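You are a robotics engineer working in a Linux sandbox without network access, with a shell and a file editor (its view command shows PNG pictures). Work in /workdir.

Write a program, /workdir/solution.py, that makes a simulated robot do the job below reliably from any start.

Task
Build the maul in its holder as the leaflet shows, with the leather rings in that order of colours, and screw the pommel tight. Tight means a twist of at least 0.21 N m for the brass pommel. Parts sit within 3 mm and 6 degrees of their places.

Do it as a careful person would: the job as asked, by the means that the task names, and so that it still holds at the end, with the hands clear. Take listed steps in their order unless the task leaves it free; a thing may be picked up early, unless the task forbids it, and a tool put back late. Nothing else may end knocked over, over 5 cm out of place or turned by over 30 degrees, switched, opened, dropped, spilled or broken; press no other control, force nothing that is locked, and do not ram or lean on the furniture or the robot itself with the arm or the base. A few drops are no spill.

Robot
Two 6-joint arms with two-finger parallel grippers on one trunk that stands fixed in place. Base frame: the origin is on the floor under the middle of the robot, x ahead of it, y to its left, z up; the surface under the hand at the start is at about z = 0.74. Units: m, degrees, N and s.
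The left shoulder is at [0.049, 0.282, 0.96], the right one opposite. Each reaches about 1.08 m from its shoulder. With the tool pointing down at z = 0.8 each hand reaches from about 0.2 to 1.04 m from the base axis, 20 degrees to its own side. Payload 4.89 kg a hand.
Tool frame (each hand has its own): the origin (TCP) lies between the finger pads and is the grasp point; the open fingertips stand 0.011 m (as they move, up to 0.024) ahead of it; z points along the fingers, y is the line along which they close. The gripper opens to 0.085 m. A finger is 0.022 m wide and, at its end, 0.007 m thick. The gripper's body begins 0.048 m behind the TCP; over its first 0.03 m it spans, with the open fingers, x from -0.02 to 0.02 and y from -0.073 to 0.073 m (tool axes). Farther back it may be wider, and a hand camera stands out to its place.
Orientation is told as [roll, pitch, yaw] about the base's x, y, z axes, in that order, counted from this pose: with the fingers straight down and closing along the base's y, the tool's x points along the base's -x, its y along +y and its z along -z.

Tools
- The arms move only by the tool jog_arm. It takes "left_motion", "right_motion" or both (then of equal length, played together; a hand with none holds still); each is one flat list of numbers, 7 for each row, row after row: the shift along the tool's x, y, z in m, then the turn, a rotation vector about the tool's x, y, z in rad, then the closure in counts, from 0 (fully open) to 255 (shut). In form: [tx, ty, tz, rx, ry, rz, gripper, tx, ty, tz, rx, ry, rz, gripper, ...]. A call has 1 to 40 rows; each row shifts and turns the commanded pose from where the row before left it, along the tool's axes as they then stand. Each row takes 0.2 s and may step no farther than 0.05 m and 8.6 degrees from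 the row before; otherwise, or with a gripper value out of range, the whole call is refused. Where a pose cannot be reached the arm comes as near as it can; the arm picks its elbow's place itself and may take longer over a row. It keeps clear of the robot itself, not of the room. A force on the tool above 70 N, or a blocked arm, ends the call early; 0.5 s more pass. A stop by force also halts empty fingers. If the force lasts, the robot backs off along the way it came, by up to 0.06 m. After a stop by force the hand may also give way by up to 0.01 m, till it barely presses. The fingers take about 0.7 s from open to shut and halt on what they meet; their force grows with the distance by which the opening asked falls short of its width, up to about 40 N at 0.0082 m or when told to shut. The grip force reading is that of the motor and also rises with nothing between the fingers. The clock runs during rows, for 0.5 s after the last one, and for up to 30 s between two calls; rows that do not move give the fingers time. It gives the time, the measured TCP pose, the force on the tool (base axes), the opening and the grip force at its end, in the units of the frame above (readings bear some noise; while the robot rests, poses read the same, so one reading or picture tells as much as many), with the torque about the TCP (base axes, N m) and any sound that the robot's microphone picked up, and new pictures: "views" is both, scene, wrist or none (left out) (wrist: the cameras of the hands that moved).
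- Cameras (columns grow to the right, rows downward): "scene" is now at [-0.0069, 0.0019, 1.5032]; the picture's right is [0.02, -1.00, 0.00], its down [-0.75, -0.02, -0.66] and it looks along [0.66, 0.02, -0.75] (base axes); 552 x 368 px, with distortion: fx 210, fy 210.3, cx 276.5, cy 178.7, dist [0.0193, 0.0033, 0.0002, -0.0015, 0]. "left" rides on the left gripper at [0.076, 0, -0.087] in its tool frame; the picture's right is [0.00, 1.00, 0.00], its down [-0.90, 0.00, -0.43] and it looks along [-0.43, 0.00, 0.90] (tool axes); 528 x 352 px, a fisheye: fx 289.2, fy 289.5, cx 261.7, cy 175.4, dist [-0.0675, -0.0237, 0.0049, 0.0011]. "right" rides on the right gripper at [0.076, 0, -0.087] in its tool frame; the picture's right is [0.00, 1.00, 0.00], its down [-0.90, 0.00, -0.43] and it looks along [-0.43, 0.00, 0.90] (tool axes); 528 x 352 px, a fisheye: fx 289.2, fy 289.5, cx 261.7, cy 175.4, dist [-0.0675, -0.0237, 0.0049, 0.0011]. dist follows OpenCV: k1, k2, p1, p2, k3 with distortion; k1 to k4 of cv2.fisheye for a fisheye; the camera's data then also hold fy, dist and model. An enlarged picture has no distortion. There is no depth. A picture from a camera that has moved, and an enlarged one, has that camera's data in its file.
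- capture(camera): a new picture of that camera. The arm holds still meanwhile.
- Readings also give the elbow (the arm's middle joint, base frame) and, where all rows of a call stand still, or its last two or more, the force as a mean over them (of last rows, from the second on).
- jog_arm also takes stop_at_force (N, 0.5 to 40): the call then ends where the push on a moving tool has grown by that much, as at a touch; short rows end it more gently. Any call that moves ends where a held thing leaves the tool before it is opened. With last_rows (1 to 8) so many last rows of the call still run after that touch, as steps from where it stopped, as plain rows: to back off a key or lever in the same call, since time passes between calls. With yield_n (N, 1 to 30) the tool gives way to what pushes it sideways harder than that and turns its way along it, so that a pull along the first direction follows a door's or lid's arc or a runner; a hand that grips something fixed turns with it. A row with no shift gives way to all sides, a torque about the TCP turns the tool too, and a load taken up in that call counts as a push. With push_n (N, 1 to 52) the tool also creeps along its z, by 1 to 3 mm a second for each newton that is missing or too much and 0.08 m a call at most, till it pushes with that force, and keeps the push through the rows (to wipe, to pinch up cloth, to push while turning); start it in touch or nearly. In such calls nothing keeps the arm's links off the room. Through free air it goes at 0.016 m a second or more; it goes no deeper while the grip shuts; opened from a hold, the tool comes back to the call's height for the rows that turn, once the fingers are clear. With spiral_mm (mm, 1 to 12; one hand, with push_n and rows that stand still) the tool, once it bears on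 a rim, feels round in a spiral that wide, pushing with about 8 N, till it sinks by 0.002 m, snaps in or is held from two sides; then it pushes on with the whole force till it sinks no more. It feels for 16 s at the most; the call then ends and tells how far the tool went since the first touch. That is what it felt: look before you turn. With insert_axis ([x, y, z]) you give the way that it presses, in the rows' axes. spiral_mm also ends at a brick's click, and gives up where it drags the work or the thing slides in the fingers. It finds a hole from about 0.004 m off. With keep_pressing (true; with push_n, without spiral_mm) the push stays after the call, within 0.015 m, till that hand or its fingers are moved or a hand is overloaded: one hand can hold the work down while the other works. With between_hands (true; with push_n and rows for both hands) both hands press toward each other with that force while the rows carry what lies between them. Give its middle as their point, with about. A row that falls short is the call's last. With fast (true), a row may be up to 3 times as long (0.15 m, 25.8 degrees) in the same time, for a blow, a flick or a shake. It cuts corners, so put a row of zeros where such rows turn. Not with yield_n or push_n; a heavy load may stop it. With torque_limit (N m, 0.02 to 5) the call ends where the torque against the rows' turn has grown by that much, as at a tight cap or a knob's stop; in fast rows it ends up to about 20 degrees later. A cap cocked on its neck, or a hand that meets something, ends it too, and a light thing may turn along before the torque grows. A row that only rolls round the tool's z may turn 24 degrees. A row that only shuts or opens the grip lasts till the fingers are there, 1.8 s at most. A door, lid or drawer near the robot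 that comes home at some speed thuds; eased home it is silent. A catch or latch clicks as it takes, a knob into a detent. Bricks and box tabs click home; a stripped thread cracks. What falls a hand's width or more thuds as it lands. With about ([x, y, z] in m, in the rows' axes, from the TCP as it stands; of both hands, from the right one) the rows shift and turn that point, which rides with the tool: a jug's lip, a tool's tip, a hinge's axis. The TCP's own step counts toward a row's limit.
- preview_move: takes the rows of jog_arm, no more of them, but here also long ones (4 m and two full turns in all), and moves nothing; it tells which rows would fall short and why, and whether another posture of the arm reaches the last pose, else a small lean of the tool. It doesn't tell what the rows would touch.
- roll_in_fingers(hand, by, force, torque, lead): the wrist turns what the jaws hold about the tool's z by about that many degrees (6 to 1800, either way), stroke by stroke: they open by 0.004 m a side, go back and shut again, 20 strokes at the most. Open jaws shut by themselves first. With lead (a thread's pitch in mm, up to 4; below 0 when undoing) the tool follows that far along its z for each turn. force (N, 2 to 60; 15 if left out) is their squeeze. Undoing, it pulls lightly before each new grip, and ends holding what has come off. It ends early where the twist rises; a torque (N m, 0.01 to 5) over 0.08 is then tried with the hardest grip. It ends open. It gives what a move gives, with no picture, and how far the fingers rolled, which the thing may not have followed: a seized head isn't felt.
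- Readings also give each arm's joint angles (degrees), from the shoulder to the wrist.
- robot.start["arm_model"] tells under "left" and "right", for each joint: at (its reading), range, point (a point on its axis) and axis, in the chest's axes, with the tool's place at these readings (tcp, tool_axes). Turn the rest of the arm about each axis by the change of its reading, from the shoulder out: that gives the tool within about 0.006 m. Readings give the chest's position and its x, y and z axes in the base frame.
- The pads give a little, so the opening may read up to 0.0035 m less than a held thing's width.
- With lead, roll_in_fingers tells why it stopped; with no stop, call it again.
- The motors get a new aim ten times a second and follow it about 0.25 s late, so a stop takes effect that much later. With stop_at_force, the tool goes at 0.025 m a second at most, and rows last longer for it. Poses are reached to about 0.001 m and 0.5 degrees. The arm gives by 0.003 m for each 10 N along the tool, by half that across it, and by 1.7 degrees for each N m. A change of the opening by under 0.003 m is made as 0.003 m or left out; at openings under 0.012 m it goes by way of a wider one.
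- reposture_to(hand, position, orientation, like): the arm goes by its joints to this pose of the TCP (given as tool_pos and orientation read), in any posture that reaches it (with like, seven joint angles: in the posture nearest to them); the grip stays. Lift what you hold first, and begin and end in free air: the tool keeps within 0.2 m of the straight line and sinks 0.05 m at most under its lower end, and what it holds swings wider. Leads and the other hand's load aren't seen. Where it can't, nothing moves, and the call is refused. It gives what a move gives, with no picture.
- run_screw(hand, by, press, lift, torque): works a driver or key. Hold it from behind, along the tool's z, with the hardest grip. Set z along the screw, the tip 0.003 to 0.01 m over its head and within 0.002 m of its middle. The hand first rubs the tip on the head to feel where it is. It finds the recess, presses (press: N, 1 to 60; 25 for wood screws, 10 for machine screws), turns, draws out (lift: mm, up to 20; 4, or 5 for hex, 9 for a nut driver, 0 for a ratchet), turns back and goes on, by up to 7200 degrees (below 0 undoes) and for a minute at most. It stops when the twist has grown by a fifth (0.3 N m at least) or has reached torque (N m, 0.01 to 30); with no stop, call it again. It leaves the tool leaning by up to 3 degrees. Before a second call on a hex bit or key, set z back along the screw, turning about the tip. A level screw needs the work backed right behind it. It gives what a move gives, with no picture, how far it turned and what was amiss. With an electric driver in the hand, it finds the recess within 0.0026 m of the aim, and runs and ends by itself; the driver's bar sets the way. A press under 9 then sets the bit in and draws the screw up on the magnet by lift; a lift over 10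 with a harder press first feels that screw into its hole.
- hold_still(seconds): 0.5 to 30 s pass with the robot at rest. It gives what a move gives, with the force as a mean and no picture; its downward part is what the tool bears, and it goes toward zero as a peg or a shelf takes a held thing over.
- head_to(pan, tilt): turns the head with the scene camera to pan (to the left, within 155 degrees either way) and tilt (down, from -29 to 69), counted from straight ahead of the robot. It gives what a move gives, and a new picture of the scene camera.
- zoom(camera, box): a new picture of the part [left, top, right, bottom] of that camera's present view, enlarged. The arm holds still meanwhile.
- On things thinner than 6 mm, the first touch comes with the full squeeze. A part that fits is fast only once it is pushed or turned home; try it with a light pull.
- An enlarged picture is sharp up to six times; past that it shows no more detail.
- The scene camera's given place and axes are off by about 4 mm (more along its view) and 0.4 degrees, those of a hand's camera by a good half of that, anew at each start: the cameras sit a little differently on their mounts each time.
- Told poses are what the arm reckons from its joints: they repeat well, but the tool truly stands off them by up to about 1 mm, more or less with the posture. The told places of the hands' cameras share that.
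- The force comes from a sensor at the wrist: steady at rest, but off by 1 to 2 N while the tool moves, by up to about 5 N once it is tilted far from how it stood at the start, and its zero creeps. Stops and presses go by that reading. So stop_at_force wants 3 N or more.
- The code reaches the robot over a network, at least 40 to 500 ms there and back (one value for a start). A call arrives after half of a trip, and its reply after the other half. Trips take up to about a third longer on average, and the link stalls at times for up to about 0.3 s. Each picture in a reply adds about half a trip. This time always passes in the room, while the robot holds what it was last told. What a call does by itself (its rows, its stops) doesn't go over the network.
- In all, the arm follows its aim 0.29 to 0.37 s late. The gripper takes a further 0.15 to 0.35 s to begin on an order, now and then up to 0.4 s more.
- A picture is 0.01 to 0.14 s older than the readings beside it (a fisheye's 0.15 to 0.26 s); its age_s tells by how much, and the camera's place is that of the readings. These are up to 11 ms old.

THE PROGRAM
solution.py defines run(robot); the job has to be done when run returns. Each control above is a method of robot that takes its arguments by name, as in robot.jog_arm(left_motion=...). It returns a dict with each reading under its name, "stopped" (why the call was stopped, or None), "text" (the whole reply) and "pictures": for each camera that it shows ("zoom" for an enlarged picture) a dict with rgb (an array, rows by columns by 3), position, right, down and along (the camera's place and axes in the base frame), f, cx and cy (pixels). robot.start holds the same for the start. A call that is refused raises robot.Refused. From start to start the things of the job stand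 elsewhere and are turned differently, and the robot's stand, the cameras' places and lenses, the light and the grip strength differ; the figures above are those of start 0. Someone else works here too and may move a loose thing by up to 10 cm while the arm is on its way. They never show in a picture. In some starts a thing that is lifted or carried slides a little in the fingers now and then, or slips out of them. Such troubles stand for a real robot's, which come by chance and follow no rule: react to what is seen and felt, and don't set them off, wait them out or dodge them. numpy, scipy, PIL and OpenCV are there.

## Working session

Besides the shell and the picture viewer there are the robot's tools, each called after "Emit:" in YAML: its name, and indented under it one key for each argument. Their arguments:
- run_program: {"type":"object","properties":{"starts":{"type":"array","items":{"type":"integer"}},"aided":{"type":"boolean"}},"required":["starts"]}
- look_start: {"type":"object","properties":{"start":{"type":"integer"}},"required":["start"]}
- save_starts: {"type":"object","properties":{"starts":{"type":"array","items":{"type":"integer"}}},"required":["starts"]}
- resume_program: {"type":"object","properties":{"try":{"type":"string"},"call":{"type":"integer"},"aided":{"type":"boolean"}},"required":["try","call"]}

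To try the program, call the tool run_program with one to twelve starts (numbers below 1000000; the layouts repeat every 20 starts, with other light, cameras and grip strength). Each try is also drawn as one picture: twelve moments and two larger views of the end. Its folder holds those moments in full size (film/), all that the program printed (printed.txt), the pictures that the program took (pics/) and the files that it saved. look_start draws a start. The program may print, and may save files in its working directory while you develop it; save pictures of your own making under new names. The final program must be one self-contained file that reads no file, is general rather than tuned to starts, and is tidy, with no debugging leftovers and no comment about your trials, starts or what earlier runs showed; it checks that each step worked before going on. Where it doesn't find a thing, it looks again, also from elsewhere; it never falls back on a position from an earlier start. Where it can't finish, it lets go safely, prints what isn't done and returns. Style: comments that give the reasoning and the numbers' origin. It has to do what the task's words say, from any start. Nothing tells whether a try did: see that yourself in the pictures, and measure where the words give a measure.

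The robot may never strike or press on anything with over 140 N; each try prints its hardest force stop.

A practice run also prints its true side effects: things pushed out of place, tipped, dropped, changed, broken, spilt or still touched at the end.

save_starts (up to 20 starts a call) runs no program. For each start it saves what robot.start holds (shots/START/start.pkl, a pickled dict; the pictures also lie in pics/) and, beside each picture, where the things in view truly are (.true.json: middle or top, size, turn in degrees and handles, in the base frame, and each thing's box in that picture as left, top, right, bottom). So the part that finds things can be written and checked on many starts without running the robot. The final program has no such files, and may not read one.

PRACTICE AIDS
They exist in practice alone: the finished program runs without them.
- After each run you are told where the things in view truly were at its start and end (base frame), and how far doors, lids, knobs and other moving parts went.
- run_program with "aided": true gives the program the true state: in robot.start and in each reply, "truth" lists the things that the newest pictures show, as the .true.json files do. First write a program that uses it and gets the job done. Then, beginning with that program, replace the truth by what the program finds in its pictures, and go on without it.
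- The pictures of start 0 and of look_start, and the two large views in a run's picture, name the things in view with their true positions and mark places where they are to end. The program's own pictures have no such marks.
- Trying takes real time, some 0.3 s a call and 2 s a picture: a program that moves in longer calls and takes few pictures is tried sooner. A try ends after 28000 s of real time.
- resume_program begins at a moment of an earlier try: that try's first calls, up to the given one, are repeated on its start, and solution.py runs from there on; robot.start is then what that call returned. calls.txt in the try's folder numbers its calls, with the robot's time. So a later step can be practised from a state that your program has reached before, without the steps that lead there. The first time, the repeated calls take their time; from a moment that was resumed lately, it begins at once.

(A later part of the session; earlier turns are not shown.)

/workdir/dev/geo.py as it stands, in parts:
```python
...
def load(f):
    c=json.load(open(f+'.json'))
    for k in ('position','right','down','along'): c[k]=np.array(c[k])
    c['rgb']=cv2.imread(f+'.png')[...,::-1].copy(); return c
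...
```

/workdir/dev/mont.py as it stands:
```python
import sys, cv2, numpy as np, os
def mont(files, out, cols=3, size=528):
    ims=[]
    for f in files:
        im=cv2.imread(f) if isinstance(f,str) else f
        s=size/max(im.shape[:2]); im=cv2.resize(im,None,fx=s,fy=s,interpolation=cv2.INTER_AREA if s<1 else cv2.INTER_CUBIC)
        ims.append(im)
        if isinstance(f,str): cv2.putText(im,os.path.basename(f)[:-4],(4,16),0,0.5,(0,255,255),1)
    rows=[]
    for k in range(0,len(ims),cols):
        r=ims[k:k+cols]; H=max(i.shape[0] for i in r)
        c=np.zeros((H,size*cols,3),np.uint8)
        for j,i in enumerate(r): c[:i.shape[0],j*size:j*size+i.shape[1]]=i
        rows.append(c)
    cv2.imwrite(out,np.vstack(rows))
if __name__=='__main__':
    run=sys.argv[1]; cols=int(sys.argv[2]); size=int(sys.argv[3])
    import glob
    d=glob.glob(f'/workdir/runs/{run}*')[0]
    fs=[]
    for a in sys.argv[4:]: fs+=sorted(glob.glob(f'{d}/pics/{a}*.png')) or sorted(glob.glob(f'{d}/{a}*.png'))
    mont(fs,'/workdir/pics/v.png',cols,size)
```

Emit:
run_program:
  starts: [0,13,9]
  aided: true

```text
start 0: the program ran to its end; ended at 141 s after 94 calls; force stops 0; side effects: none; picture: runs/008_start0/film.png
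truly, at the start (base frame, m): core rod middle [0.671, 0.141, 0.84], turned -3.0 degrees; maul head middle [0.557, 0.194, 0.771], turned -12.0 degrees; brass ferrule middle [0.684, -0.113, 0.746], turned 171.0 degrees; leather ring middle [0.607, -0.087, 0.745], turned -33.0 degrees; leather ring middle [0.525, -0.035, 0.745], turned -28.0 degrees; leather ring middle [0.587, -0.174, 0.745], turned -97.0 degrees; leather ring middle [0.64, 0.242, 0.745], turned 89.0 degrees; leather ring middle [0.75, -0.012, 0.745], turned -103.0 degrees; leather ring middle [0.465, 0.081, 0.745], turned -145.0 degrees; leather ring middle [0.739, -0.236, 0.745], turned -126.0 degrees; leather ring middle [0.659, -0.257, 0.745], turned 123.0 degrees; leather ring middle [0.488, 0.218, 0.745], turned 24.0 degrees; brass pommel middle [0.648, -0.189, 0.752], turned 16.0 degrees; pony jaw middle [0.558, -0.389, 0.831], turned -90.0 degrees; silver concho middle [0.705, 0.332, 0.762], turned 90.0 degrees; pony jaw middle [0.48, -0.389, 0.831], turned -90.0 degrees
truly, at the end (base frame, m): core rod middle [0.671, 0.141, 0.84], turned -3.0 degrees; maul head middle [0.557, 0.194, 0.771], turned -12.0 degrees; brass ferrule middle [0.684, -0.113, 0.746], turned 171.0 degrees; leather ring middle [0.607, -0.087, 0.745], turned -33.0 degrees; leather ring middle [0.525, -0.035, 0.745], turned -28.0 degrees; leather ring middle [0.587, -0.174, 0.745], turned -97.0 degrees; leather ring middle [0.64, 0.242, 0.745], turned 89.0 degrees; leather ring middle [0.75, -0.012, 0.745], turned -103.0 degrees; leather ring middle [0.465, 0.081, 0.745], turned -145.0 degrees; leather ring middle [0.739, -0.236, 0.745], turned -126.0 degrees; leather ring middle [0.659, -0.257, 0.745], turned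 123.0 degrees; leather ring middle [0.488, 0.218, 0.745], turned 24.0 degrees; brass pommel middle [0.648, -0.189, 0.752], turned 16.0 degrees; pony jaw middle [0.48, -0.389, 0.831], turned -90.0 degrees; pony jaw middle [0.558, -0.389, 0.831], turned -90.0 degrees; spacer block middle [0.402, -0.395, 0.793], turned -90.0 degrees

start 13: the program ran to its end; ended at 146 s after 94 calls; force stops 0; side effects: none; picture: runs/008_start13/film.png
truly, at the start (base frame, m): core rod middle [0.454, -0.12, 0.84], turned -109.0 degrees; maul head middle [0.707, 0.236, 0.771], turned -30.0 degrees; brass ferrule middle [0.852, -0.123, 0.746], turned 79.0 degrees; leather ring middle [0.471, -0.21, 0.745], turned 156.0 degrees; leather ring middle [0.528, -0.083, 0.745], turned 60.0 degrees; leather ring middle [0.74, -0.01, 0.745], turned 46.0 degrees; leather ring middle [0.424, 0.154, 0.745], turned -87.0 degrees; leather ring middle [0.738, 0.152, 0.745], turned 17.0 degrees; leather ring middle [0.481, 0.059, 0.745], turned 160.0 degrees; leather ring middle [0.737, -0.175, 0.745], turned 130.0 degrees; leather ring middle [0.525, 0.158, 0.745], turned -125.0 degrees; leather ring middle [0.605, 0.243, 0.745], turned 68.0 degrees; brass pommel middle [0.679, -0.096, 0.752], turned -53.0 degrees; pony jaw middle [0.558, -0.339, 0.831], turned -90.0 degrees; pony jaw middle [0.48, -0.339, 0.831], turned -90.0 degrees; spacer block middle [0.402, -0.345, 0.793], turned -90.0 degrees
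truly, at the end (base frame, m): core rod middle [0.545, -0.045, 0.752], turned -45.0 degrees; maul head middle [0.707, 0.236, 0.771], turned -30.0 degrees; brass ferrule middle [0.852, -0.123, 0.746], turned 79.0 degrees; leather ring middle [0.471, -0.21, 0.745], turned 156.0 degrees; leather ring middle [0.529, -0.084, 0.745], turned 60.0 degrees; leather ring middle [0.74, -0.01, 0.745], turned 46.0 degrees; leather ring middle [0.424, 0.154, 0.745], turned -87.0 degrees; leather ring middle [0.738, 0.152, 0.745], turned 17.0 degrees; leather ring middle [0.481, 0.059, 0.745], turned 160.0 degrees; leather ring middle [0.737, -0.175, 0.745], turned 130.0 degrees; leather ring middle [0.525, 0.158, 0.745], turned -125.0 degrees; leather ring middle [0.605, 0.243, 0.745], turned 68.0 degrees; brass pommel middle [0.679, -0.096, 0.752], turned -53.0 degrees; pony jaw middle [0.558, -0.339, 0.831], turned -90.0 degrees; pony jaw middle [0.48, -0.339, 0.831], turned -90.0 degrees; stitching pony leaflet middle [0.749, -0.595, 0.873], turned -90.0 degrees

start 9: the program ran to its end; ended at 138 s after 94 calls; force stops 0; side effects: none; picture: runs/008_start9/film.png
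truly, at the start (base frame, m): core rod middle [0.633, -0.146, 0.84], turned 51.0 degrees; maul head middle [0.553, 0.173, 0.771], turned 177.0 degrees; brass ferrule middle [0.557, -0.083, 0.746], turned 44.0 degrees; leather ring middle [0.469, -0.029, 0.745], turned -130.0 degrees; leather ring middle [0.498, 0.241, 0.745], turned -10.0 degrees; leather ring middle [0.507, -0.162, 0.745], turned -148.0 degrees; leather ring middle [0.337, 0.151, 0.745], turned 177.0 degrees; leather ring middle [0.427, 0.035, 0.745], turned -139.0 degrees; leather ring middle [0.665, 0.195, 0.745], turned 11.0 degrees; leather ring middle [0.679, 0.124, 0.745], turned 40.0 degrees; leather ring middle [0.45, 0.146, 0.745], turned -170.0 degrees; leather ring middle [0.377, 0.239, 0.745], turned 120.0 degrees; brass pommel middle [0.34, -0.096, 0.752], turned -72.0 degrees; pony jaw middle [0.508, -0.389, 0.831], turned -90.0 degrees; pony jaw middle [0.43, -0.389, 0.831], turned -90.0 degrees; silver concho middle [0.655, 0.332, 0.762], turned 90.0 degrees
truly, at the end (base frame, m): core rod middle [0.633, -0.146, 0.84], turned 51.0 degrees; maul head middle [0.553, 0.173, 0.771], turned 177.0 degrees; brass ferrule middle [0.557, -0.083, 0.746], turned 44.0 degrees; leather ring middle [0.469, -0.029, 0.745], turned -130.0 degrees; leather ring middle [0.498, 0.241, 0.745], turned -10.0 degrees; leather ring middle [0.507, -0.162, 0.745], turned -148.0 degrees; leather ring middle [0.337, 0.151, 0.745], turned 177.0 degrees; leather ring middle [0.427, 0.035, 0.745], turned -139.0 degrees; leather ring middle [0.665, 0.195, 0.745], turned 11.0 degrees; leather ring middle [0.679, 0.124, 0.745], turned 40.0 degrees; leather ring middle [0.45, 0.146, 0.745], turned -170.0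 degrees; leather ring middle [0.377, 0.239, 0.745], turned 120.0 degrees; brass pommel middle [0.34, -0.096, 0.752], turned -72.0 degrees; pony jaw middle [0.508, -0.389, 0.831], turned -90.0 degrees; pony jaw middle [0.43, -0.389, 0.831], turned -90.0 degrees; spacer block middle [0.352, -0.395, 0.793], turned -90.0 degrees
```

```bash
cd /workdir; ls runs/008_start13/film; python3 - <<'EOF'
import sys,glob,pickle,cv2; sys.path.insert(0,'dev')
from mont import mont
fs=sorted(glob.glob('runs/008_start13/film/*.png'))
print(cv2.imread(fs[0]).shape)
ims=[]
for f in fs:
    im=cv2.imread(f); h,w=im.shape[:2]; ims.append(im[int(h*.1):int(h*.75),int(w*.25):int(w*.8)].copy())
mont(ims,'pics/v.png',4,400)
d=pickle.load(open(f'runs/008_start0/pics.pkl','rb'))
mont([d[k]['rgb'][...,::-1].copy() for k in ['left_fing0','left_fing90','left_fing150','left_fing220']],'pics/v2.png',2,600)
EOF
```

```text
00_0s.png
01_10s.png
02_21s.png
03_39s.png
04_50s.png
05_62s.png
06_73s.png
07_88s.png
08_99s.png
09_121s.png
10_137s.png
11_146s.png
(400, 640, 3)
```

View /workdir/pics/v.png

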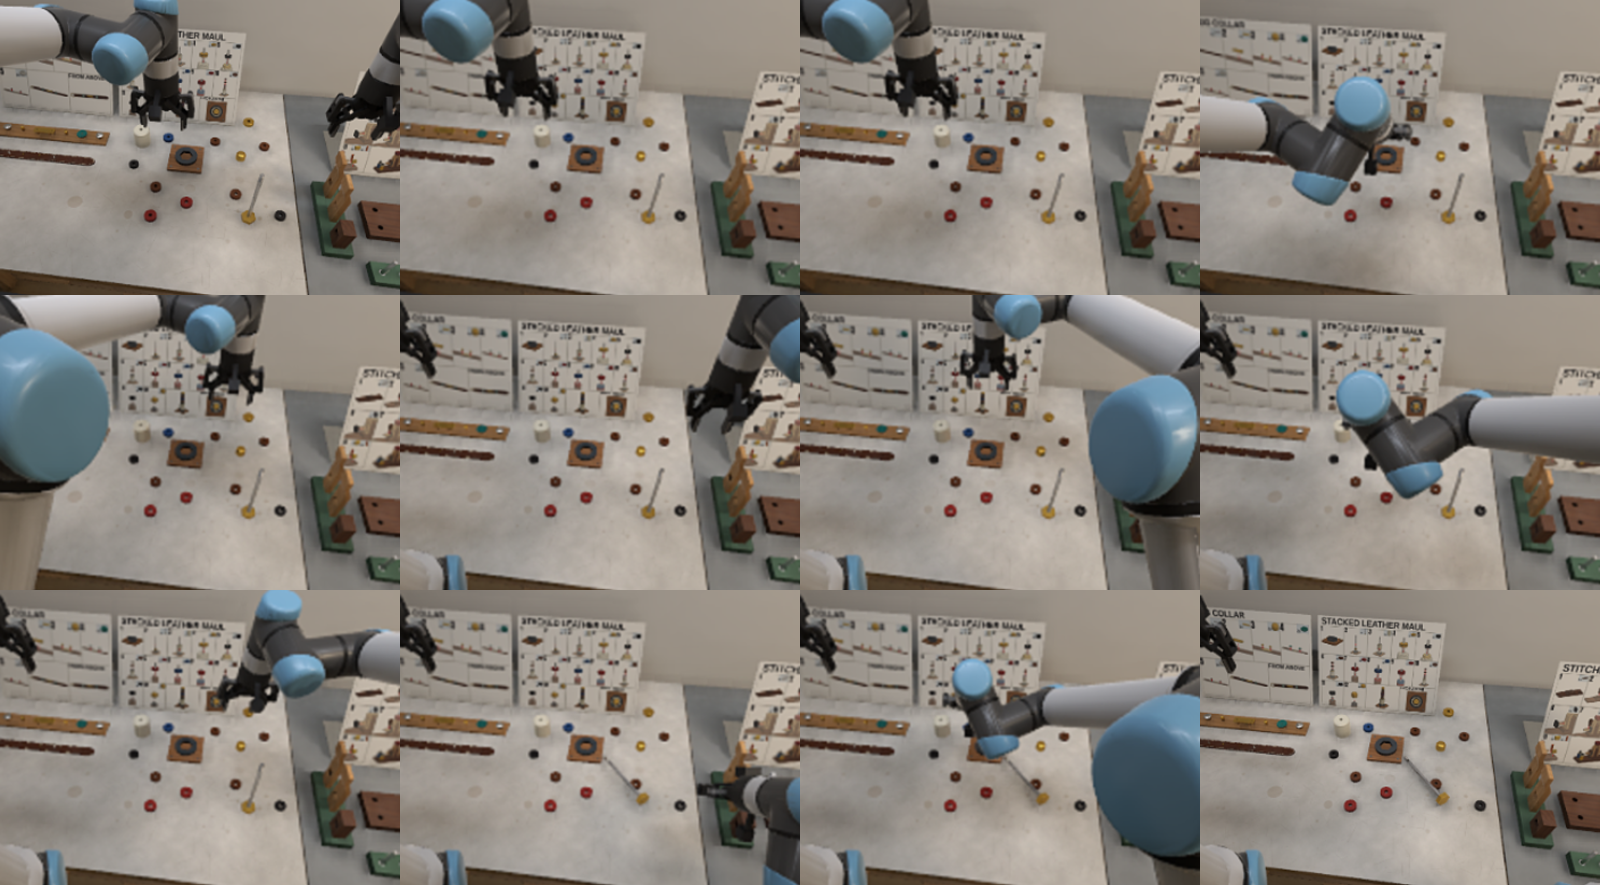

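View /workdir/pics/v2.png

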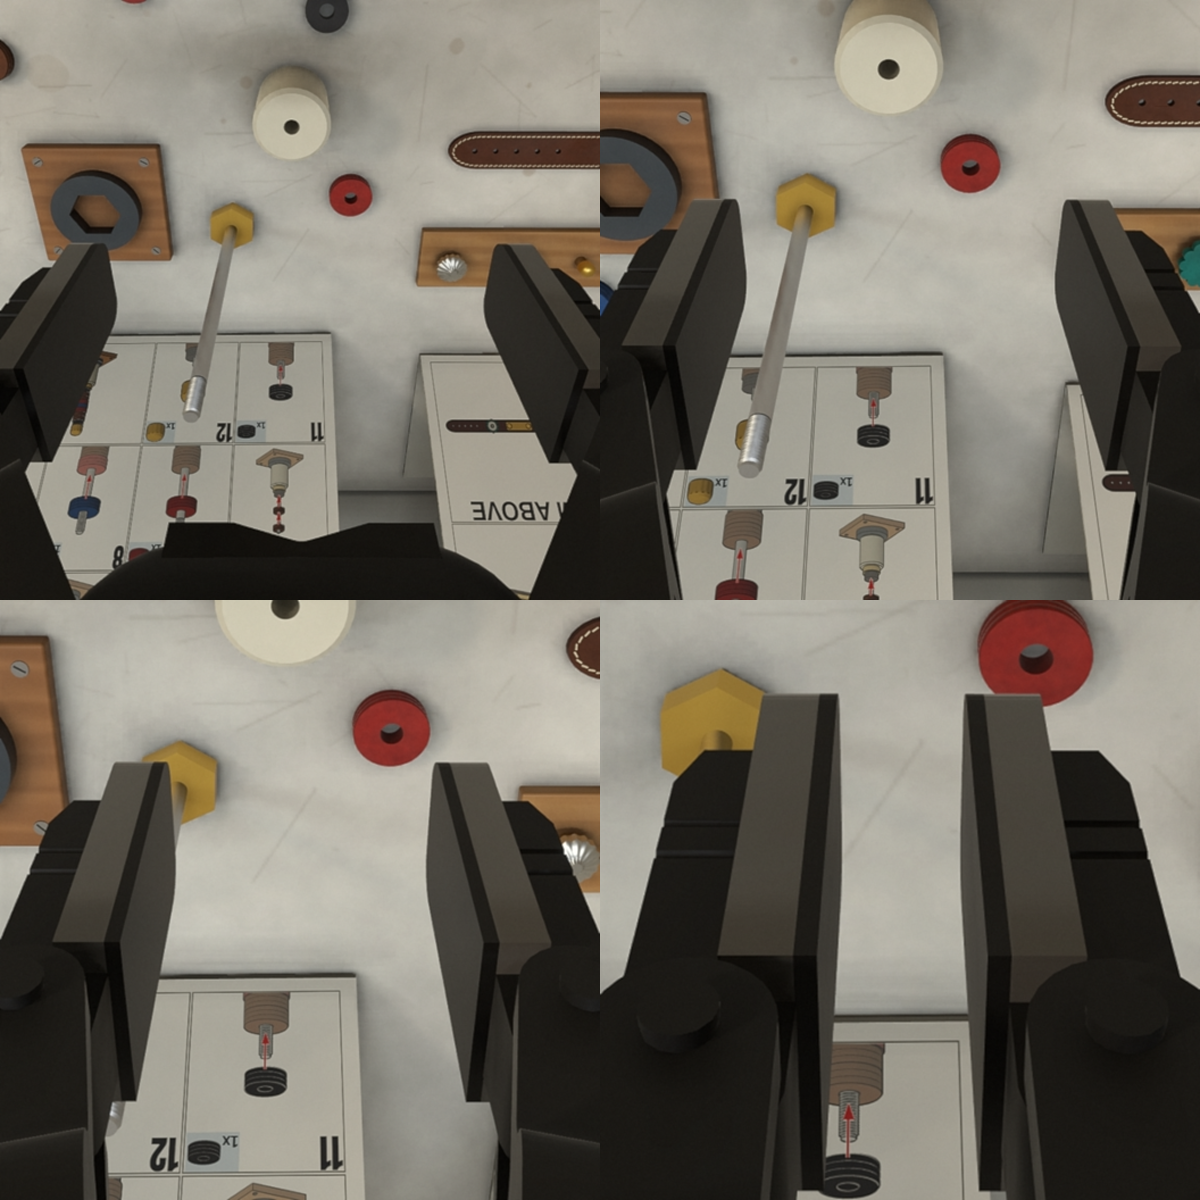

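```bash
cd /workdir; cat runs/008_start13/printed.txt | head; python3 - <<'EOF'
import pickle
d=pickle.load(open(f'runs/008_start13/pics.pkl','rb'))
T=d['truth']
for k,v in d.items():
    if k.startswith('part'):
        s=v['state']; i=int(k[4:].split('_')[0]); print(k,T[i]['name'][-6:],T[i]['centre'][:2],s['time_s'],s['right_tool_pos'],s['right_orientation'],s['right_joint angles'],s['stopped'])
print(list(s.keys()))
EOF
```

```text
part0_0 re rod [0.454, -0.12] 101.2 [0.5057, -0.1644, 0.9223] [3.6, -10.2, 6.2] [13.6, 5.7, 0.0, 122.3, 138.5, 87.8, 7.3] None
part0_1 re rod [0.454, -0.12] 103.3 [0.3742, -0.179, 0.8983] [5.0, -45.5, 3.6] [23.7, 8.6, 0.0, 159.4, 213.0, 99.3, 14.1] None
part1_0 l head [0.707, 0.236] 107.7 [0.7177, 0.2169, 0.9801] [3.5, -9.0, 6.6] [36.0, 63.0, 0.0, 19.9, 92.4, 91.3, 29.1] None
part1_1 l head [0.707, 0.236] 110.1 [0.5804, 0.201, 0.9591] [5.4, -45.8, 3.0] [48.1, 39.8, 0.0, 84.9, 164.1, 116.0, 33.3] None
part2_0 errule [0.852, -0.123] 113.9 [0.9033, -0.123, 0.9799] [3.6, -8.8, 6.4] [10.0, 56.3, 0.0, 32.7, 98.0, 87.0, 3.5] None
part2_1 errule [0.852, -0.123] 116.2 [0.7654, -0.138, 0.9588] [5.4, -45.9, 3.0] [12.0, 31.2, 0.0, 102.2, 179.5, 91.0, 6.2] None
part3_0 r ring [0.471, -0.21] 119.0 [0.5397, -0.2505, 0.9166] [3.7, -8.7, 6.4] [2.0, 5.8, 0.0, 122.4, 136.6, 85.6, -4.3] None
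part3_1 r ring [0.471, -0.21] 120.9 [0.4296, -0.263, 0.9] [4.6, -38.3, 4.2] [-1.9, -3.3, 0.0, 158.7, 193.2, 81.6, -4.9] None
part4_0 r ring [0.528, -0.083] 123.5 [0.6099, -0.1133, 0.9122] [3.7, -1.4, 6.8] [15.5, 23.1, 0.0, 97.7, 122.7, 86.5, 8.7] None
part4_1 r ring [0.528, -0.083] 126.0 [0.4707, -0.1303, 0.9086] [4.8, -38.2, 4.0] [23.2, 9.9, 0.0, 140.7, 188.6, 97.1, 15.1] None
part6_0 r ring [0.424, 0.154] 128.6 [0.4775, 0.1091, 0.9244] [3.5, -1.5, 6.9] [39.5, 27.4, 0.0, 89.4, 120.0, 87.9, 32.6] None
part6_1 r ring [0.424, 0.154] 130.9 [0.3391, 0.0921, 0.9217] [4.6, -38.2, 4.0] [59.2, 19.0, 0.0, 120.5, 167.6, 117.4, 46.5] None
part7_0 r ring [0.738, 0.152] 134.4 [0.7824, 0.1426, 0.9315] [3.7, -2.2, 7.0] [28.8, 72.9, 0.0, 5.1, 81.4, 87.4, 21.8] None
part7_1 r ring [0.738, 0.152] 137.0 [0.6435, 0.1262, 0.9265] [4.9, -39.0, 4.0] [38.4, 38.8, 0.0, 88.3, 163.2, 106.5, 27.3] None
part12_0 pommel [0.679, -0.096] 139.8 [0.7536, -0.1102, 0.9136] [3.7, -2.3, 6.8] [12.8, 39.0, 0.0, 71.9, 113.6, 86.6, 6.0] None
part12_1 pommel [0.679, -0.096] 142.2 [0.6146, -0.1262, 0.9084] [4.8, -39.0, 3.7] [17.0, 22.2, 0.0, 122.6, 184.0, 93.5, 10.3] None
['stopped', 'time_s', 'left_tool_pos', 'left_orientation', 'left_wrist_force', 'left_mean force', 'left_ft_torque', 'left_grip_width', 'left_finger_force', 'left_joint angles', 'left_elbow', 'right_tool_pos', 'right_orientation', 'right_wrist_force', 'right_mean force', 'right_ft_torque', 'right_grip_width', 'right_finger_force', 'right_joint angles', 'right_elbow', "right joints allow a turn about the tool's z of", 'chest position', 'chest axes', 'head pan, tilt', 'truth']
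```

```bash
cd /workdir; cat > dev/fit0.py <<'EOF'
import numpy as np, cv2
from scipy.spatial.transform import Rotation as Rot
from scipy.ndimage import map_coordinates
from scipy.optimize import least_squares
class View:
    def __init__(s,pic):
        s.rgb=pic['rgb']; s.c0=np.array(pic['position'],float)
        A=np.array([pic['right'],pic['down'],pic['along']],float); U,_,V=np.linalg.svd(A); s.A0=U@V
        s.f,s.cx,s.cy=pic['f'],pic['cx'],pic['cy']; s.set(np.zeros(6))
        s.img=cv2.GaussianBlur(np.log(s.rgb.astype(np.float32)+25),(0,0),0.8)
    def set(s,d):
        s.c=s.c0+d[:3]@s.A0; s.A=Rot.from_rotvec(d[3:]).as_matrix().T@s.A0
    def proj(s,P):
        q=(P-s.c)@s.A.T; return np.stack([s.cx+s.f*q[...,0]/q[...,2],s.cy+s.f*q[...,1]/q[...,2]],-1)
    def edges(s,P,T,r,lin=False):
        u=s.proj(P); t=s.proj(P+1e-4*T)-u; t/=np.linalg.norm(t,axis=1)[:,None]+1e-12; n=t[:,::-1]*[1,-1]
        o=np.arange(-r-1,r+1.01,0.5)
        g=u[:,None,None]+n[:,None,None]*o[None,:,None,None]+t[:,None,None]*np.arange(-2,3)[None,None,:,None]
        g=g.astype(np.float32).reshape(len(P),-1,2)
        im=s.img if not lin else cv2.GaussianBlur(s.rgb.astype(np.float32)/100,(0,0),0.8)
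        p=cv2.remap(im,g[...,0],g[...,1],cv2.INTER_CUBIC,borderMode=cv2.BORDER_REPLICATE).reshape(len(P),len(o),5,3).mean(2)
        e=np.linalg.norm(p[:,2:]-p[:,:-2],axis=2); o=o[1:-1]
        pk=(e[:,1:-1]>=e[:,2:])&(e[:,1:-1]>e[:,:-2])
        k=np.argmax(pk*e[:,1:-1]*np.exp(-0.5*(o[1:-1]/(0.7*r))**2),1)+1; i=np.arange(len(P))
        a,b,c=e[i,k-1],e[i,k],e[i,k+1]
        off=o[k]+0.25*(a-c)/np.minimum(a-2*b+c,-1e-9)
        H,W=s.rgb.shape[:2]
        ok=pk[i,k-1]&(u[:,0]>3)&(u[:,1]>3)&(u[:,0]<W-4)&(u[:,1]<H-4)
        return u+n*off[:,None],n,np.where(ok,np.clip(b/0.04,0,1),0)
def circle(c,r,n=60):
    a=(np.arange(n)+.5)*2*np.pi/n
    return c+r*np.stack([np.cos(a),np.sin(a),0*a],1),np.stack([-np.sin(a),np.cos(a),0*a],1)
def line(a,b,n=8,m=0.12):
    t=np.linspace(m,1-m,n)[:,None]; a=np.array(a,float); b=np.array(b,float); return a+t*(b-a),np.tile((b-a)/np.linalg.norm(b-a),(n,1))
def cat(L): return np.vstack([l[0] for l in L]),np.vstack([l[1] for l in L])
def hexv(c,af,yaw):
    a=yaw+np.pi/6+np.arange(7)*np.pi/3; return c+af/np.sqrt(3)*np.stack([np.cos(a),np.sin(a),0*a],1)
def hexagon(c,af,yaw):
    v=hexv(c,af,yaw); return cat([line(v[i],v[i+1]) for i in range(6)])
def fit(views,model,x,ranges,prior=None,lin=True):
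    x=np.array(x,float)
    for r in ranges:
        obs=[]
        for i,v in enumerate(views):
            P,T=model(x,i,v); obs.append(v.edges(P,T,r,lin))
        def res(x):
            out=[w*np.sum((v.proj(model(x,i,v)[0])-u)*n,1) for i,(v,(u,n,w)) in enumerate(zip(views,obs))]
            return np.concatenate(out+([prior(x)] if prior else []))
        x=least_squares(res,x,loss='cauchy',f_scale=max(0.4,r/6),x_scale='jac').x
    out=[]
    for i,(v,(u,n,w)) in enumerate(zip(views,obs)):
        e=np.sum((v.proj(model(x,i,v)[0])-u)*n,1)[w>0.5]; out.append((np.median(np.abs(e)).round(2) if len(e) else -1))
    return x,out
def draw(v,P,col=(0,255,0),im=None):
    im=v.rgb[...,::-1].copy() if im is None else im
    for u in v.proj(P): cv2.circle(im,tuple(int(round(a*8)) for a in u),6,col,-1,shift=3)
    return im
EOF
cat > dev/cal1.py <<'EOF'
import sys,pickle; sys.path.insert(0,'dev')
from fit0 import *
from mont import mont
np.set_printoptions(precision=2,suppress=True,linewidth=150)
cal={}
for s in (0,13,9):
    d=pickle.load(open(f'runs/008_start{s}/pics.pkl','rb')); ims=[]
    for h in ('left','right'):
        V=[View(d[f'{h}_cal{i}']) for i in range(9) if d[f'{h}_cal{i}']['state'][h+'_tool_pos'][2]>0.985]
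        # first: per view position from the dark disc
        X=[]
        for v in V:
            best=None
            for dx in np.arange(-.024,.0241,.003):
              for dy in np.arange(-.024,.0241,.003):
                c=d['H']+[dx,dy,0]; sc=0
                for r,sg in ((0.032,-1),(0.038,1),(0.024,-1),(0.014,1)):
                    u=v.proj(circle(c,r,30)[0]); p=v.rgb[np.clip(u[:,1].astype(int),0,v.rgb.shape[0]-1),np.clip(u[:,0].astype(int),0,v.rgb.shape[1]-1)].astype(float); sc+=sg*np.clip((p[:,0]-p[:,2])/(p.sum(1)+1),0,0.25).mean()
                if best is None or sc>best[0]: best=(sc,c)
            x,e=fit([v],lambda x,i,v:cat([circle(x[:3],0.035),hexagon(x[:3],0.037,x[3])]),list(best[1])+[0],[14,8,4])
            X.append(x)
        X=np.array(X); 
        def m(x,i,v):
            v.set(x[6:12]); return cat([circle(x[:3],x[4]),hexagon(x[:3],x[5],x[3])])
        x,e=fit(V,m,list(np.median(X,0))+[0.035,0.037]+[0]*6,[25,16,8,4,2])
        print(s,h,'H',x[:3]*1000,'yaw',np.degrees(x[3]).round(2),'R,AF',x[4:6]*1000,'dt',x[6:9]*1000,'dr',np.degrees(x[9:]),np.array(e))
        cal[s,h]=x
        for i in (0,4): ims.append(draw(V[i],m(x,i,V[i])[0]))
    if s==0: mont(ims,'pics/v.png',4,450)
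pickle.dump(cal,open('dev/cal.pkl','wb'))
EOF
python3 dev/cal1.py
```

```text
0 left H [650.53  30.54 763.1 ] yaw 0.27 R,AF [35.76 36.5 ] dt [-0.17  0.61  3.19] dr [-0.15  0.04 -0.2 ] [0.48 0.1  0.1  0.09 0.1  0.77 1.43]
0 right H [650.04  30.54 769.9 ] yaw 2.8 R,AF [36.32 37.07] dt [ 1.05  2.52 -7.57] dr [-0.2   0.48 -2.73] [1.25 0.22 0.16 0.12 1.08 1.06 0.17]
13 left H [649.02  80.37 762.48] yaw 0.09 R,AF [35.93 36.63] dt [-1.03  0.63 -2.15] dr [-0.1   0.25  0.2 ] [0.4  0.15 0.18 0.08 0.15 0.43 1.54 0.06]
13 right H [649.71  80.33 763.1 ] yaw -0.27 R,AF [35.87 36.64] dt [-0.41  0.56  2.76] dr [0.   0.   0.31] [0.7  0.16 0.08 0.17 0.4  0.43 0.18]
9 left H [599.09  30.01 762.71] yaw 0.03 R,AF [36.   36.75] dt [ 2.76  1.23 -3.24] dr [-0.36  0.07  0.05] [1.21 0.13 0.35 0.1  1.5  0.69 0.54 0.17 0.23]
9 right H [598.98  30.29 762.48] yaw 0.03 R,AF [36.05 36.78] dt [ 0.53  0.08 -1.9 ] dr [-0.19 -0.06  0.13] [1.03 0.11 0.14 0.07 0.96 0.23 0.99 0.09]
```

```bash
cd /workdir; cat > dev/cal2.py <<'EOF'
import sys,pickle; sys.path.insert(0,'dev')
from fit0 import *
from mont import mont
np.set_printoptions(precision=2,suppress=True,linewidth=150)
cal=pickle.load(open('dev/cal.pkl','rb'))
R0=np.diag([-1.,1,-1])
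RC=np.array([[0,1,0],[-0.9024,0,-0.4308],[-0.4308,0,0.9024]])
def ztip(w): return None
def pads(w,zt,e,t,rc,a=0.011):
    L=[]
    for s in (1,-1):
        y=s*(w/2+e)
        L+=[line([a-rc,y,zt],[-a+rc,y,zt],10),line([-a,y,zt-rc],[-a,y,zt-0.033],14)]
        ph=np.radians(35); x0,z0=a-rc+rc*np.cos(ph),zt-rc+rc*np.sin(ph)
        L+=[line([x0,y+s*0.001,z0],[x0,y+s*t,z0],8),line([a,y+s*t,zt-rc],[a,y+s*t,zt-0.009],4)]
    return cat(L)
V=[];W=[];K=[];G=[]
keys=[k for k in cal if k!=(0,'right')]
for j,(s,h) in enumerate(keys):
    d=pickle.load(open(f'runs/008_start{s}/pics.pkl','rb'))
    for gi,g in enumerate((0,90,150,220)):
        p=dict(d[f'{h}_fing{g}']); st=p['state']
        R=Rot.from_euler('xyz',st[h+'_orientation'],degrees=True).as_matrix()@R0
        A=np.array([p['right'],p['down'],p['along']])
        if gi==0: print('mount',(p['position']-st[h+'_tool_pos'])@R*1000,(A@R).ravel()*1000)
        p.update(position=[0.076,0,-0.087],right=RC[0],down=RC[1],along=RC[2])
        v=View(p); v.set(cal[s,h][6:]); V.append(v); W.append(st[h+'_grip_width']); K.append(j); G.append(gi)
print(np.array(W)*1000)
def m(x,i,v):
    v.set(x[7+6*K[i]:13+6*K[i]]); return pads(W[i],x[G[i]],x[4],x[5],x[6])
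x0=np.r_[0.011,0.0205,0.023,0.024,0,0.007,0.003,np.concatenate([cal[k][6:] for k in keys])]
wt=np.r_[np.zeros(6),100,np.tile([1/.0006]*3+[1/.002]*3,len(keys))]*0.5
x,e=fit(V,m,x0,[20,12,6,3,2],lambda x:(x-x0)*wt)
print('zt',x[:4]*1000,'e,t,rc',x[4:7]*1000); print(np.array(e))
for j,k in enumerate(keys): dd=x[7+6*j:13+6*j]-cal[k][6:]; print(k,dd[:3]*1000,np.degrees(dd[3:]))
mont([draw(V[i],m(x,i,V[i])[0]) for i in (4,5,6,7)],'pics/v.png',4,480)
EOF
python3 dev/cal2.py
```

```text
mount [ 76.25  -0.38 -85.83] [   0.31 1000.01   -0.05 -903.26    0.3  -429.23 -429.22    0.27  903.25]
mount [ 76.55  -0.17 -85.87] [  -0.35 1000.      0.7  -902.85    0.02 -429.78 -429.78   -0.75  902.85]
mount [ 76.6   -0.47 -87.8 ] [  -1.15 1000.      0.7  -902.7    -0.68 -430.1  -430.1    -1.15  902.7 ]
mount [ 76.3  -0.5 -85.5] [   1.7 1000.     0.1 -904.     1.6 -427.5 -427.5    0.6  904. ]
mount [ 76.4  -0.8 -87.3] [   1.6 1000.    -0.7 -903.8    1.2 -427.9 -427.9    1.4  903.8]
[85.1 55.2 35.2 11.2 85.3 55.1 35.4 11.2 85.3 55.1 35.4 11.2 85.1 55.2 35.2 11.2 85.1 55.2 35.2 11.2]
zt [11.77 20.83 24.   25.3 ] e,t,rc [0.05 6.55 5.17]
[0.14 0.11 0.08 0.05 0.1  0.43 0.4  0.31 0.07 0.32 0.41 0.11 0.12 0.11 0.06 0.11 0.13 0.09 0.05 0.15]
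(0, 'left') [-0.13  0.32 -0.2 ] [ 0.18 -0.04  0.1 ]
(13, 'left') [ 0.19 -0.57  1.76] [ 0.11 -0.01 -0.03]
(13, 'right') [ 0.19 -0.17 -1.13] [ 0.03 -0.05 -0.31]
(9, 'left') [-0.73  0.06  2.15] [ 0.26  0.11 -0.02]
(9, 'right') [-1.24  0.19  0.17] [ 0.28  0.13 -0.03]
```

View /workdir/pics/v.png

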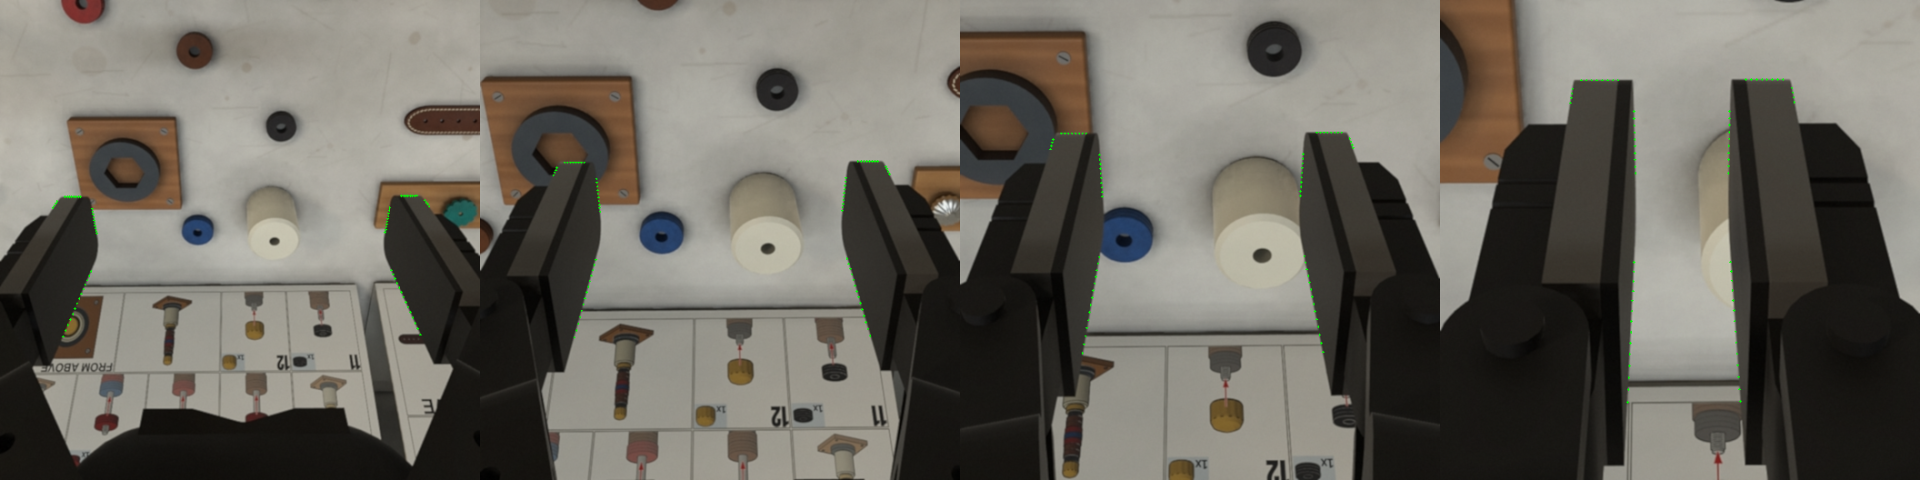

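```bash
cd /workdir; python3 - <<'EOF'
s=open('dev/cal2.py').read()
s=s.replace("        if gi==0: print('mount',(p['position']-st[h+'_tool_pos'])@R*1000,(A@R).ravel()*1000)\n","        print((p['position']-st[h+'_tool_pos'])@R*1000,end='')\n")
s=s.replace("p.update(position=[0.076,0,-0.087],right=RC[0],down=RC[1],along=RC[2])","B=A@R; p.update(position=(p['position']-st[h+'_tool_pos'])@R,right=B[0],down=B[1],along=B[2])")
s+='''
pickle.dump({k:x[7+6*j:13+6*j] for j,k in enumerate(keys)},open('dev/calf.pkl','wb'))
for j,k in enumerate(keys): print(k,x[7+6*j:10+6*j]*1000,np.degrees(x[10+6*j:13+6*j]))
'''
open('dev/cal2.py','w').write(s)
EOF
python3 dev/cal2.py
python3 - <<'EOF'
import sys,pickle; sys.path.insert(0,'/workdir/dev')
from mont import mont
d=pickle.load(open(f'/workdir/runs/008_start9/pics.pkl','rb'))
ks=[k for k in d if k.startswith(('part','tip'))]; print(ks)
mont([d[k]['rgb'][...,::-1].copy() for k in ks],'/workdir/pics/v.png',6,300)
EOF
```

```text
[ 76.25  -0.38 -85.83][ 76.25  -0.38 -85.93][ 76.25  -0.38 -85.83][ 76.25  -0.38 -85.83][ 76.55  -0.17 -85.87][ 76.55  -0.17 -85.87][ 76.55  -0.17 -85.87][ 76.55  -0.17 -85.87][ 76.6   -0.47 -87.8 ][ 76.6   -0.47 -87.8 ][ 76.6   -0.47 -87.7 ][ 76.6   -0.47 -87.8 ][ 76.3  -0.5 -85.5][ 76.3  -0.5 -85.5][ 76.3  -0.5 -85.5][ 76.2  -0.5 -85.5][ 76.4  -0.8 -87.3][ 76.5  -0.8 -87.3][ 76.5  -0.8 -87.3][ 76.5  -0.8 -87.3][85.1 55.2 35.2 11.2 85.3 55.1 35.4 11.2 85.3 55.1 35.4 11.2 85.1 55.2 35.2 11.2 85.1 55.2 35.2 11.2]
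zt [11.86 20.92 24.13 25.37] e,t,rc [0.05 6.54 5.18]
[0.18 0.07 0.08 0.07 0.1  0.41 0.41 0.32 0.06 0.32 0.45 0.13 0.11 0.14 0.1  0.08 0.13 0.07 0.06 0.17]
(0, 'left') [ 0.19  0.93 -1.02] [ 0.04 -0.03  0.09]
(13, 'left') [0.39 0.32 1.09] [ 0.01  0.01 -0.03]
(13, 'right') [ 0.69  0.02 -0.09] [ 0.    0.   -0.35]
(9, 'left') [-0.27  1.33  0.89] [0.25 0.09 0.06]
(9, 'right') [-0.45  0.09  0.81] [-0.08  0.06  0.03]
(0, 'left') [0.02 1.54 2.17] [-0.11  0.02 -0.11]
(13, 'left') [-0.64  0.95 -1.06] [-0.08  0.26  0.16]
(13, 'right') [0.27 0.58 2.67] [ 0.01  0.01 -0.03]
(9, 'left') [ 2.49  2.56 -2.34] [-0.11  0.15  0.11]
(9, 'right') [ 0.08  0.17 -1.09] [-0.27  0.    0.16]
['part0_0', 'tip0_0', 'part0_1', 'tip0_1', 'part1_0', 'part1_1', 'part2_0', 'part2_1', 'part3_0', 'part3_1', 'part4_0', 'part4_1', 'part6_0', 'part6_1', 'part7_0', 'part7_1', 'part12_0', 'part12_1']
```

View /workdir/pics/v.png

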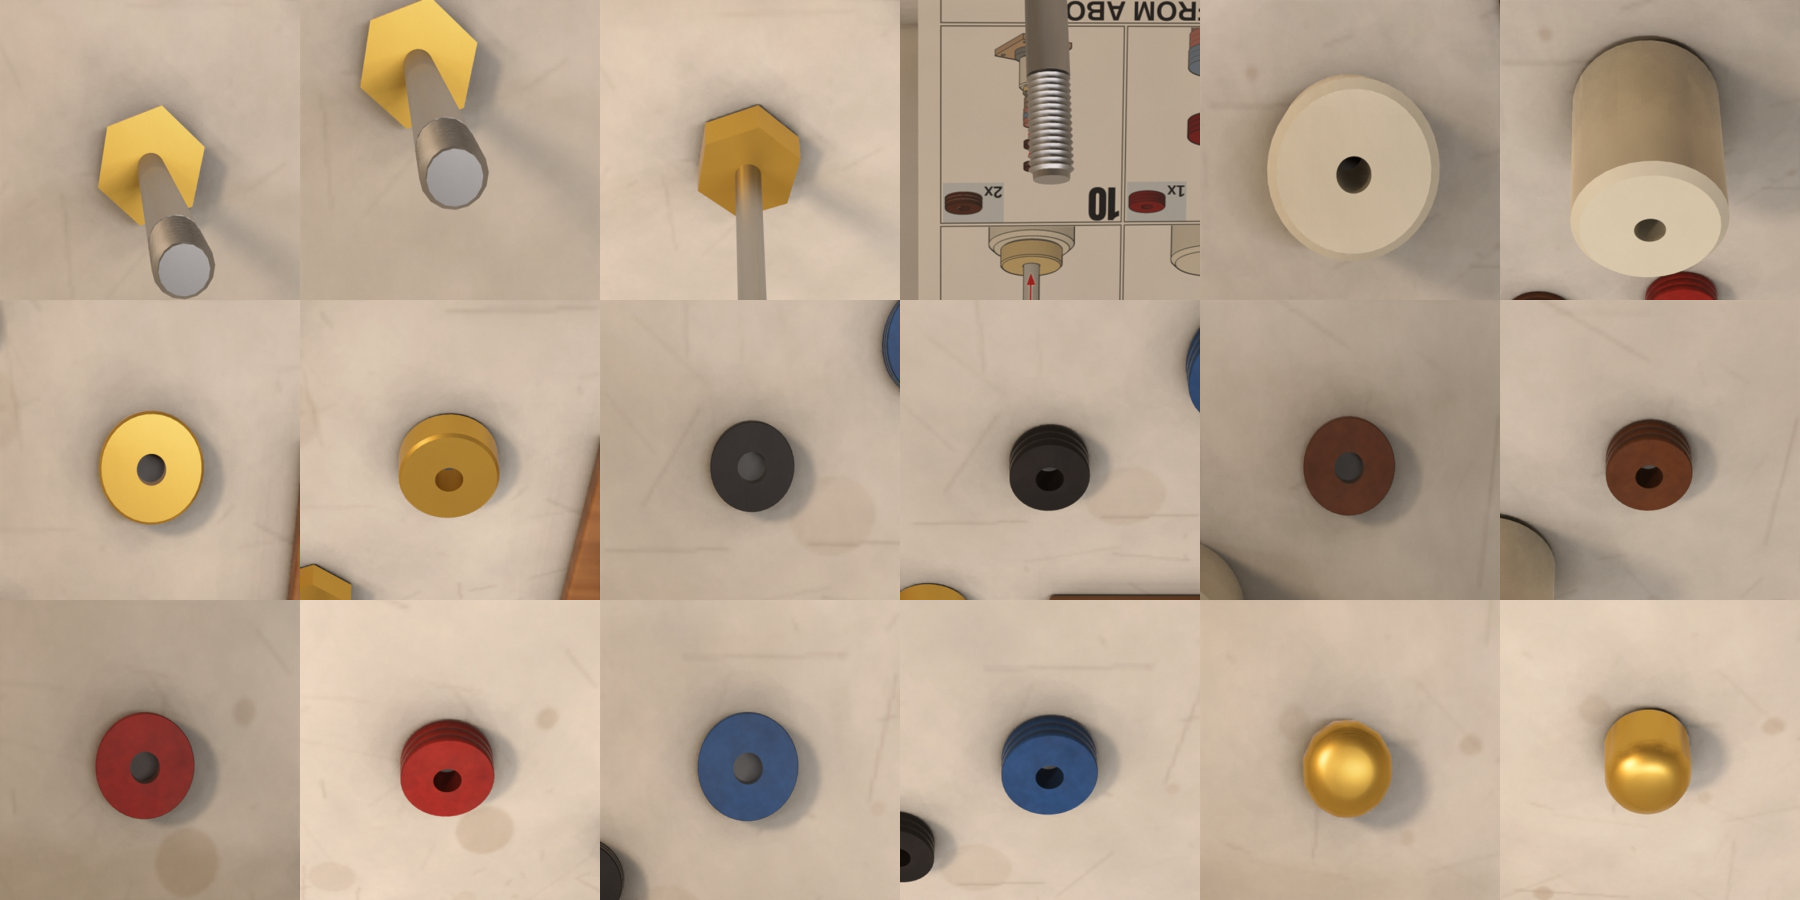

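```bash
cd /workdir; cat >> dev/fit0.py <<'EOF'
def arc(c,r,a0,a1,n):
    a=np.linspace(a0,a1,n)
    return c+r*np.stack([np.cos(a),np.sin(a),0*a],1),np.stack([-np.sin(a),np.cos(a),0*a],1)
def Z(z): return np.array([0,0,z])
def sides(v,c,r,z0,z1,n=6):
    d=v.c-c; a=np.arctan2(d[1],d[0]); b=np.arccos(min(0.99,r/np.hypot(*d[:2])))
    return cat([line(c+[r*np.cos(t),r*np.sin(t),z0],c+[r*np.cos(t),r*np.sin(t),z1],n) for t in (a-b,a+b)]),a,b
EOF
cat > dev/cal3.py <<'EOF'
import sys,pickle; sys.path.insert(0,'dev')
from fit0 import *
from mont import mont
np.set_printoptions(precision=2,suppress=True,linewidth=150)
cal=pickle.load(open('dev/calf.pkl','rb'))
ims=[]
for s in (9,):
    d=pickle.load(open(f'runs/008_start{s}/pics.pkl','rb')); T=d['truth']
    def views(ks):
        V=[View(d[k]) for k in ks]
        for v in V: v.set(cal[s,'right'])
        return V
    for k in (1,2,3,4,6,7):
        t=T[k]; V=views([f'part{k}_0',f'part{k}_1']); ch={1:0.0025,2:0.001}.get(k,0)
        def m(x,i,v):
            c=x[:3]+i*np.r_[x[7:9],0]; r,h,rh,cf=x[3:7]
            L=[circle(c+Z(h),rh,30)]
            if k in(1,2): L.append(circle(c+Z(h),r-cf))
            else: cf=0
            if i==0: L.append(circle(c+Z(h-cf),r))
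            else:
                sl,a,b=sides(v,c,r,0,h-cf); L+=[sl,arc(c,r,a-b,a+b,30),arc(c+Z(h-cf),r,a+b,a-b+2*np.pi,30)]
            return cat(L)
        x0=np.r_[t['centre'][:2],0.74,t['size'][0]/2,t['size'][2],0.0054,ch,0,0]
        x,e=fit(V,m,x0,[12,8,4,2],lambda x:np.r_[(x[2]-0.74)*3e3,x[7:9]*1e2,(x[6]-ch)*10])
        print(t['name'],t['centre'],x[:3]*1000,'D',(x[3]*2000).round(2),'h',(x[4]*1000).round(2),'hole',(x[5]*2000).round(2),'ch',(x[6]*1000).round(2),x[7:]*1000,np.array(e))
    t=T[0]; V=views(['part0_0','part0_1','tip0_0','tip0_1'])
    def m(x,i,v):
        c=x[:3]; yaw,af,h,r,L,rt=x[3:9]
        if i==0: return hexagon(c+Z(h),af,yaw)
        if i==1: return cat([hexagon(c+Z(h),af,yaw),hexagon(c,af,yaw),sides(v,c,r,0.02,0.05,12)[0]])
        if i==2: return circle(c+Z(L),rt)
        return cat([circle(c+Z(L),rt),sides(v,c,r,L-0.035,L-0.001,20)[0]])
    x,e=fit(V,m,np.r_[t['centre'][:2],0.74,np.radians(t['yaw']+30),0.036,0.011,0.005,0.199,0.004],[25,12,6,3,2],lambda x:np.r_[(x[2]-0.74)*3e3])
    print('rod',t['centre'],t['yaw'],x[:3]*1000,np.degrees(x[3]),x[4:]*1000,np.array(e))
    ims+=[draw(v,m(x,i,v)[0]) for i,v in enumerate(V)]
mont(ims,'pics/v.png',4,450)
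EOF
python3 dev/cal3.py
```

```text
maul head [0.553, 0.173, 0.771] [552.19 172.96 744.47] D 53.56 h 58.71 hole 10.75 ch 2.99 [-1.27  0.05] [0.11 0.1 ]
brass ferrule [0.557, -0.083, 0.746] [556.98 -82.48 739.96] D 36.82 h 13.17 hole 10.77 ch 0.02 [-1.5   0.29] [0.06 0.24]
leather ring [0.469, -0.029, 0.745] [468.89 -28.3  739.95] D 30.83 h 10.68 hole 10.83 ch -0.0 [-0.11  0.55] [0.14 0.41]
leather ring [0.498, 0.241, 0.745] [497.53 241.27 739.97] D 33.87 h 10.6 hole 10.85 ch 0.0 [-0.15  0.17] [0.13 0.33]
leather ring [0.337, 0.151, 0.745] [337.25 150.53 739.96] D 35.83 h 10.61 hole 10.83 ch 0.0 [-0.12  0.58] [0.15 0.31]
leather ring [0.427, 0.035, 0.745] [426.65  35.31 739.94] D 36.87 h 10.58 hole 10.83 ch -0.0 [-0.3   0.23] [0.13 0.33]
rod [0.633, -0.146, 0.84] 51.0 [ 633.29 -145.54  741.23] 80.62237172465754 [ 36.05  11.76   5.01 197.51   4.  ] [0.17 0.16 0.33 0.5 ]
```

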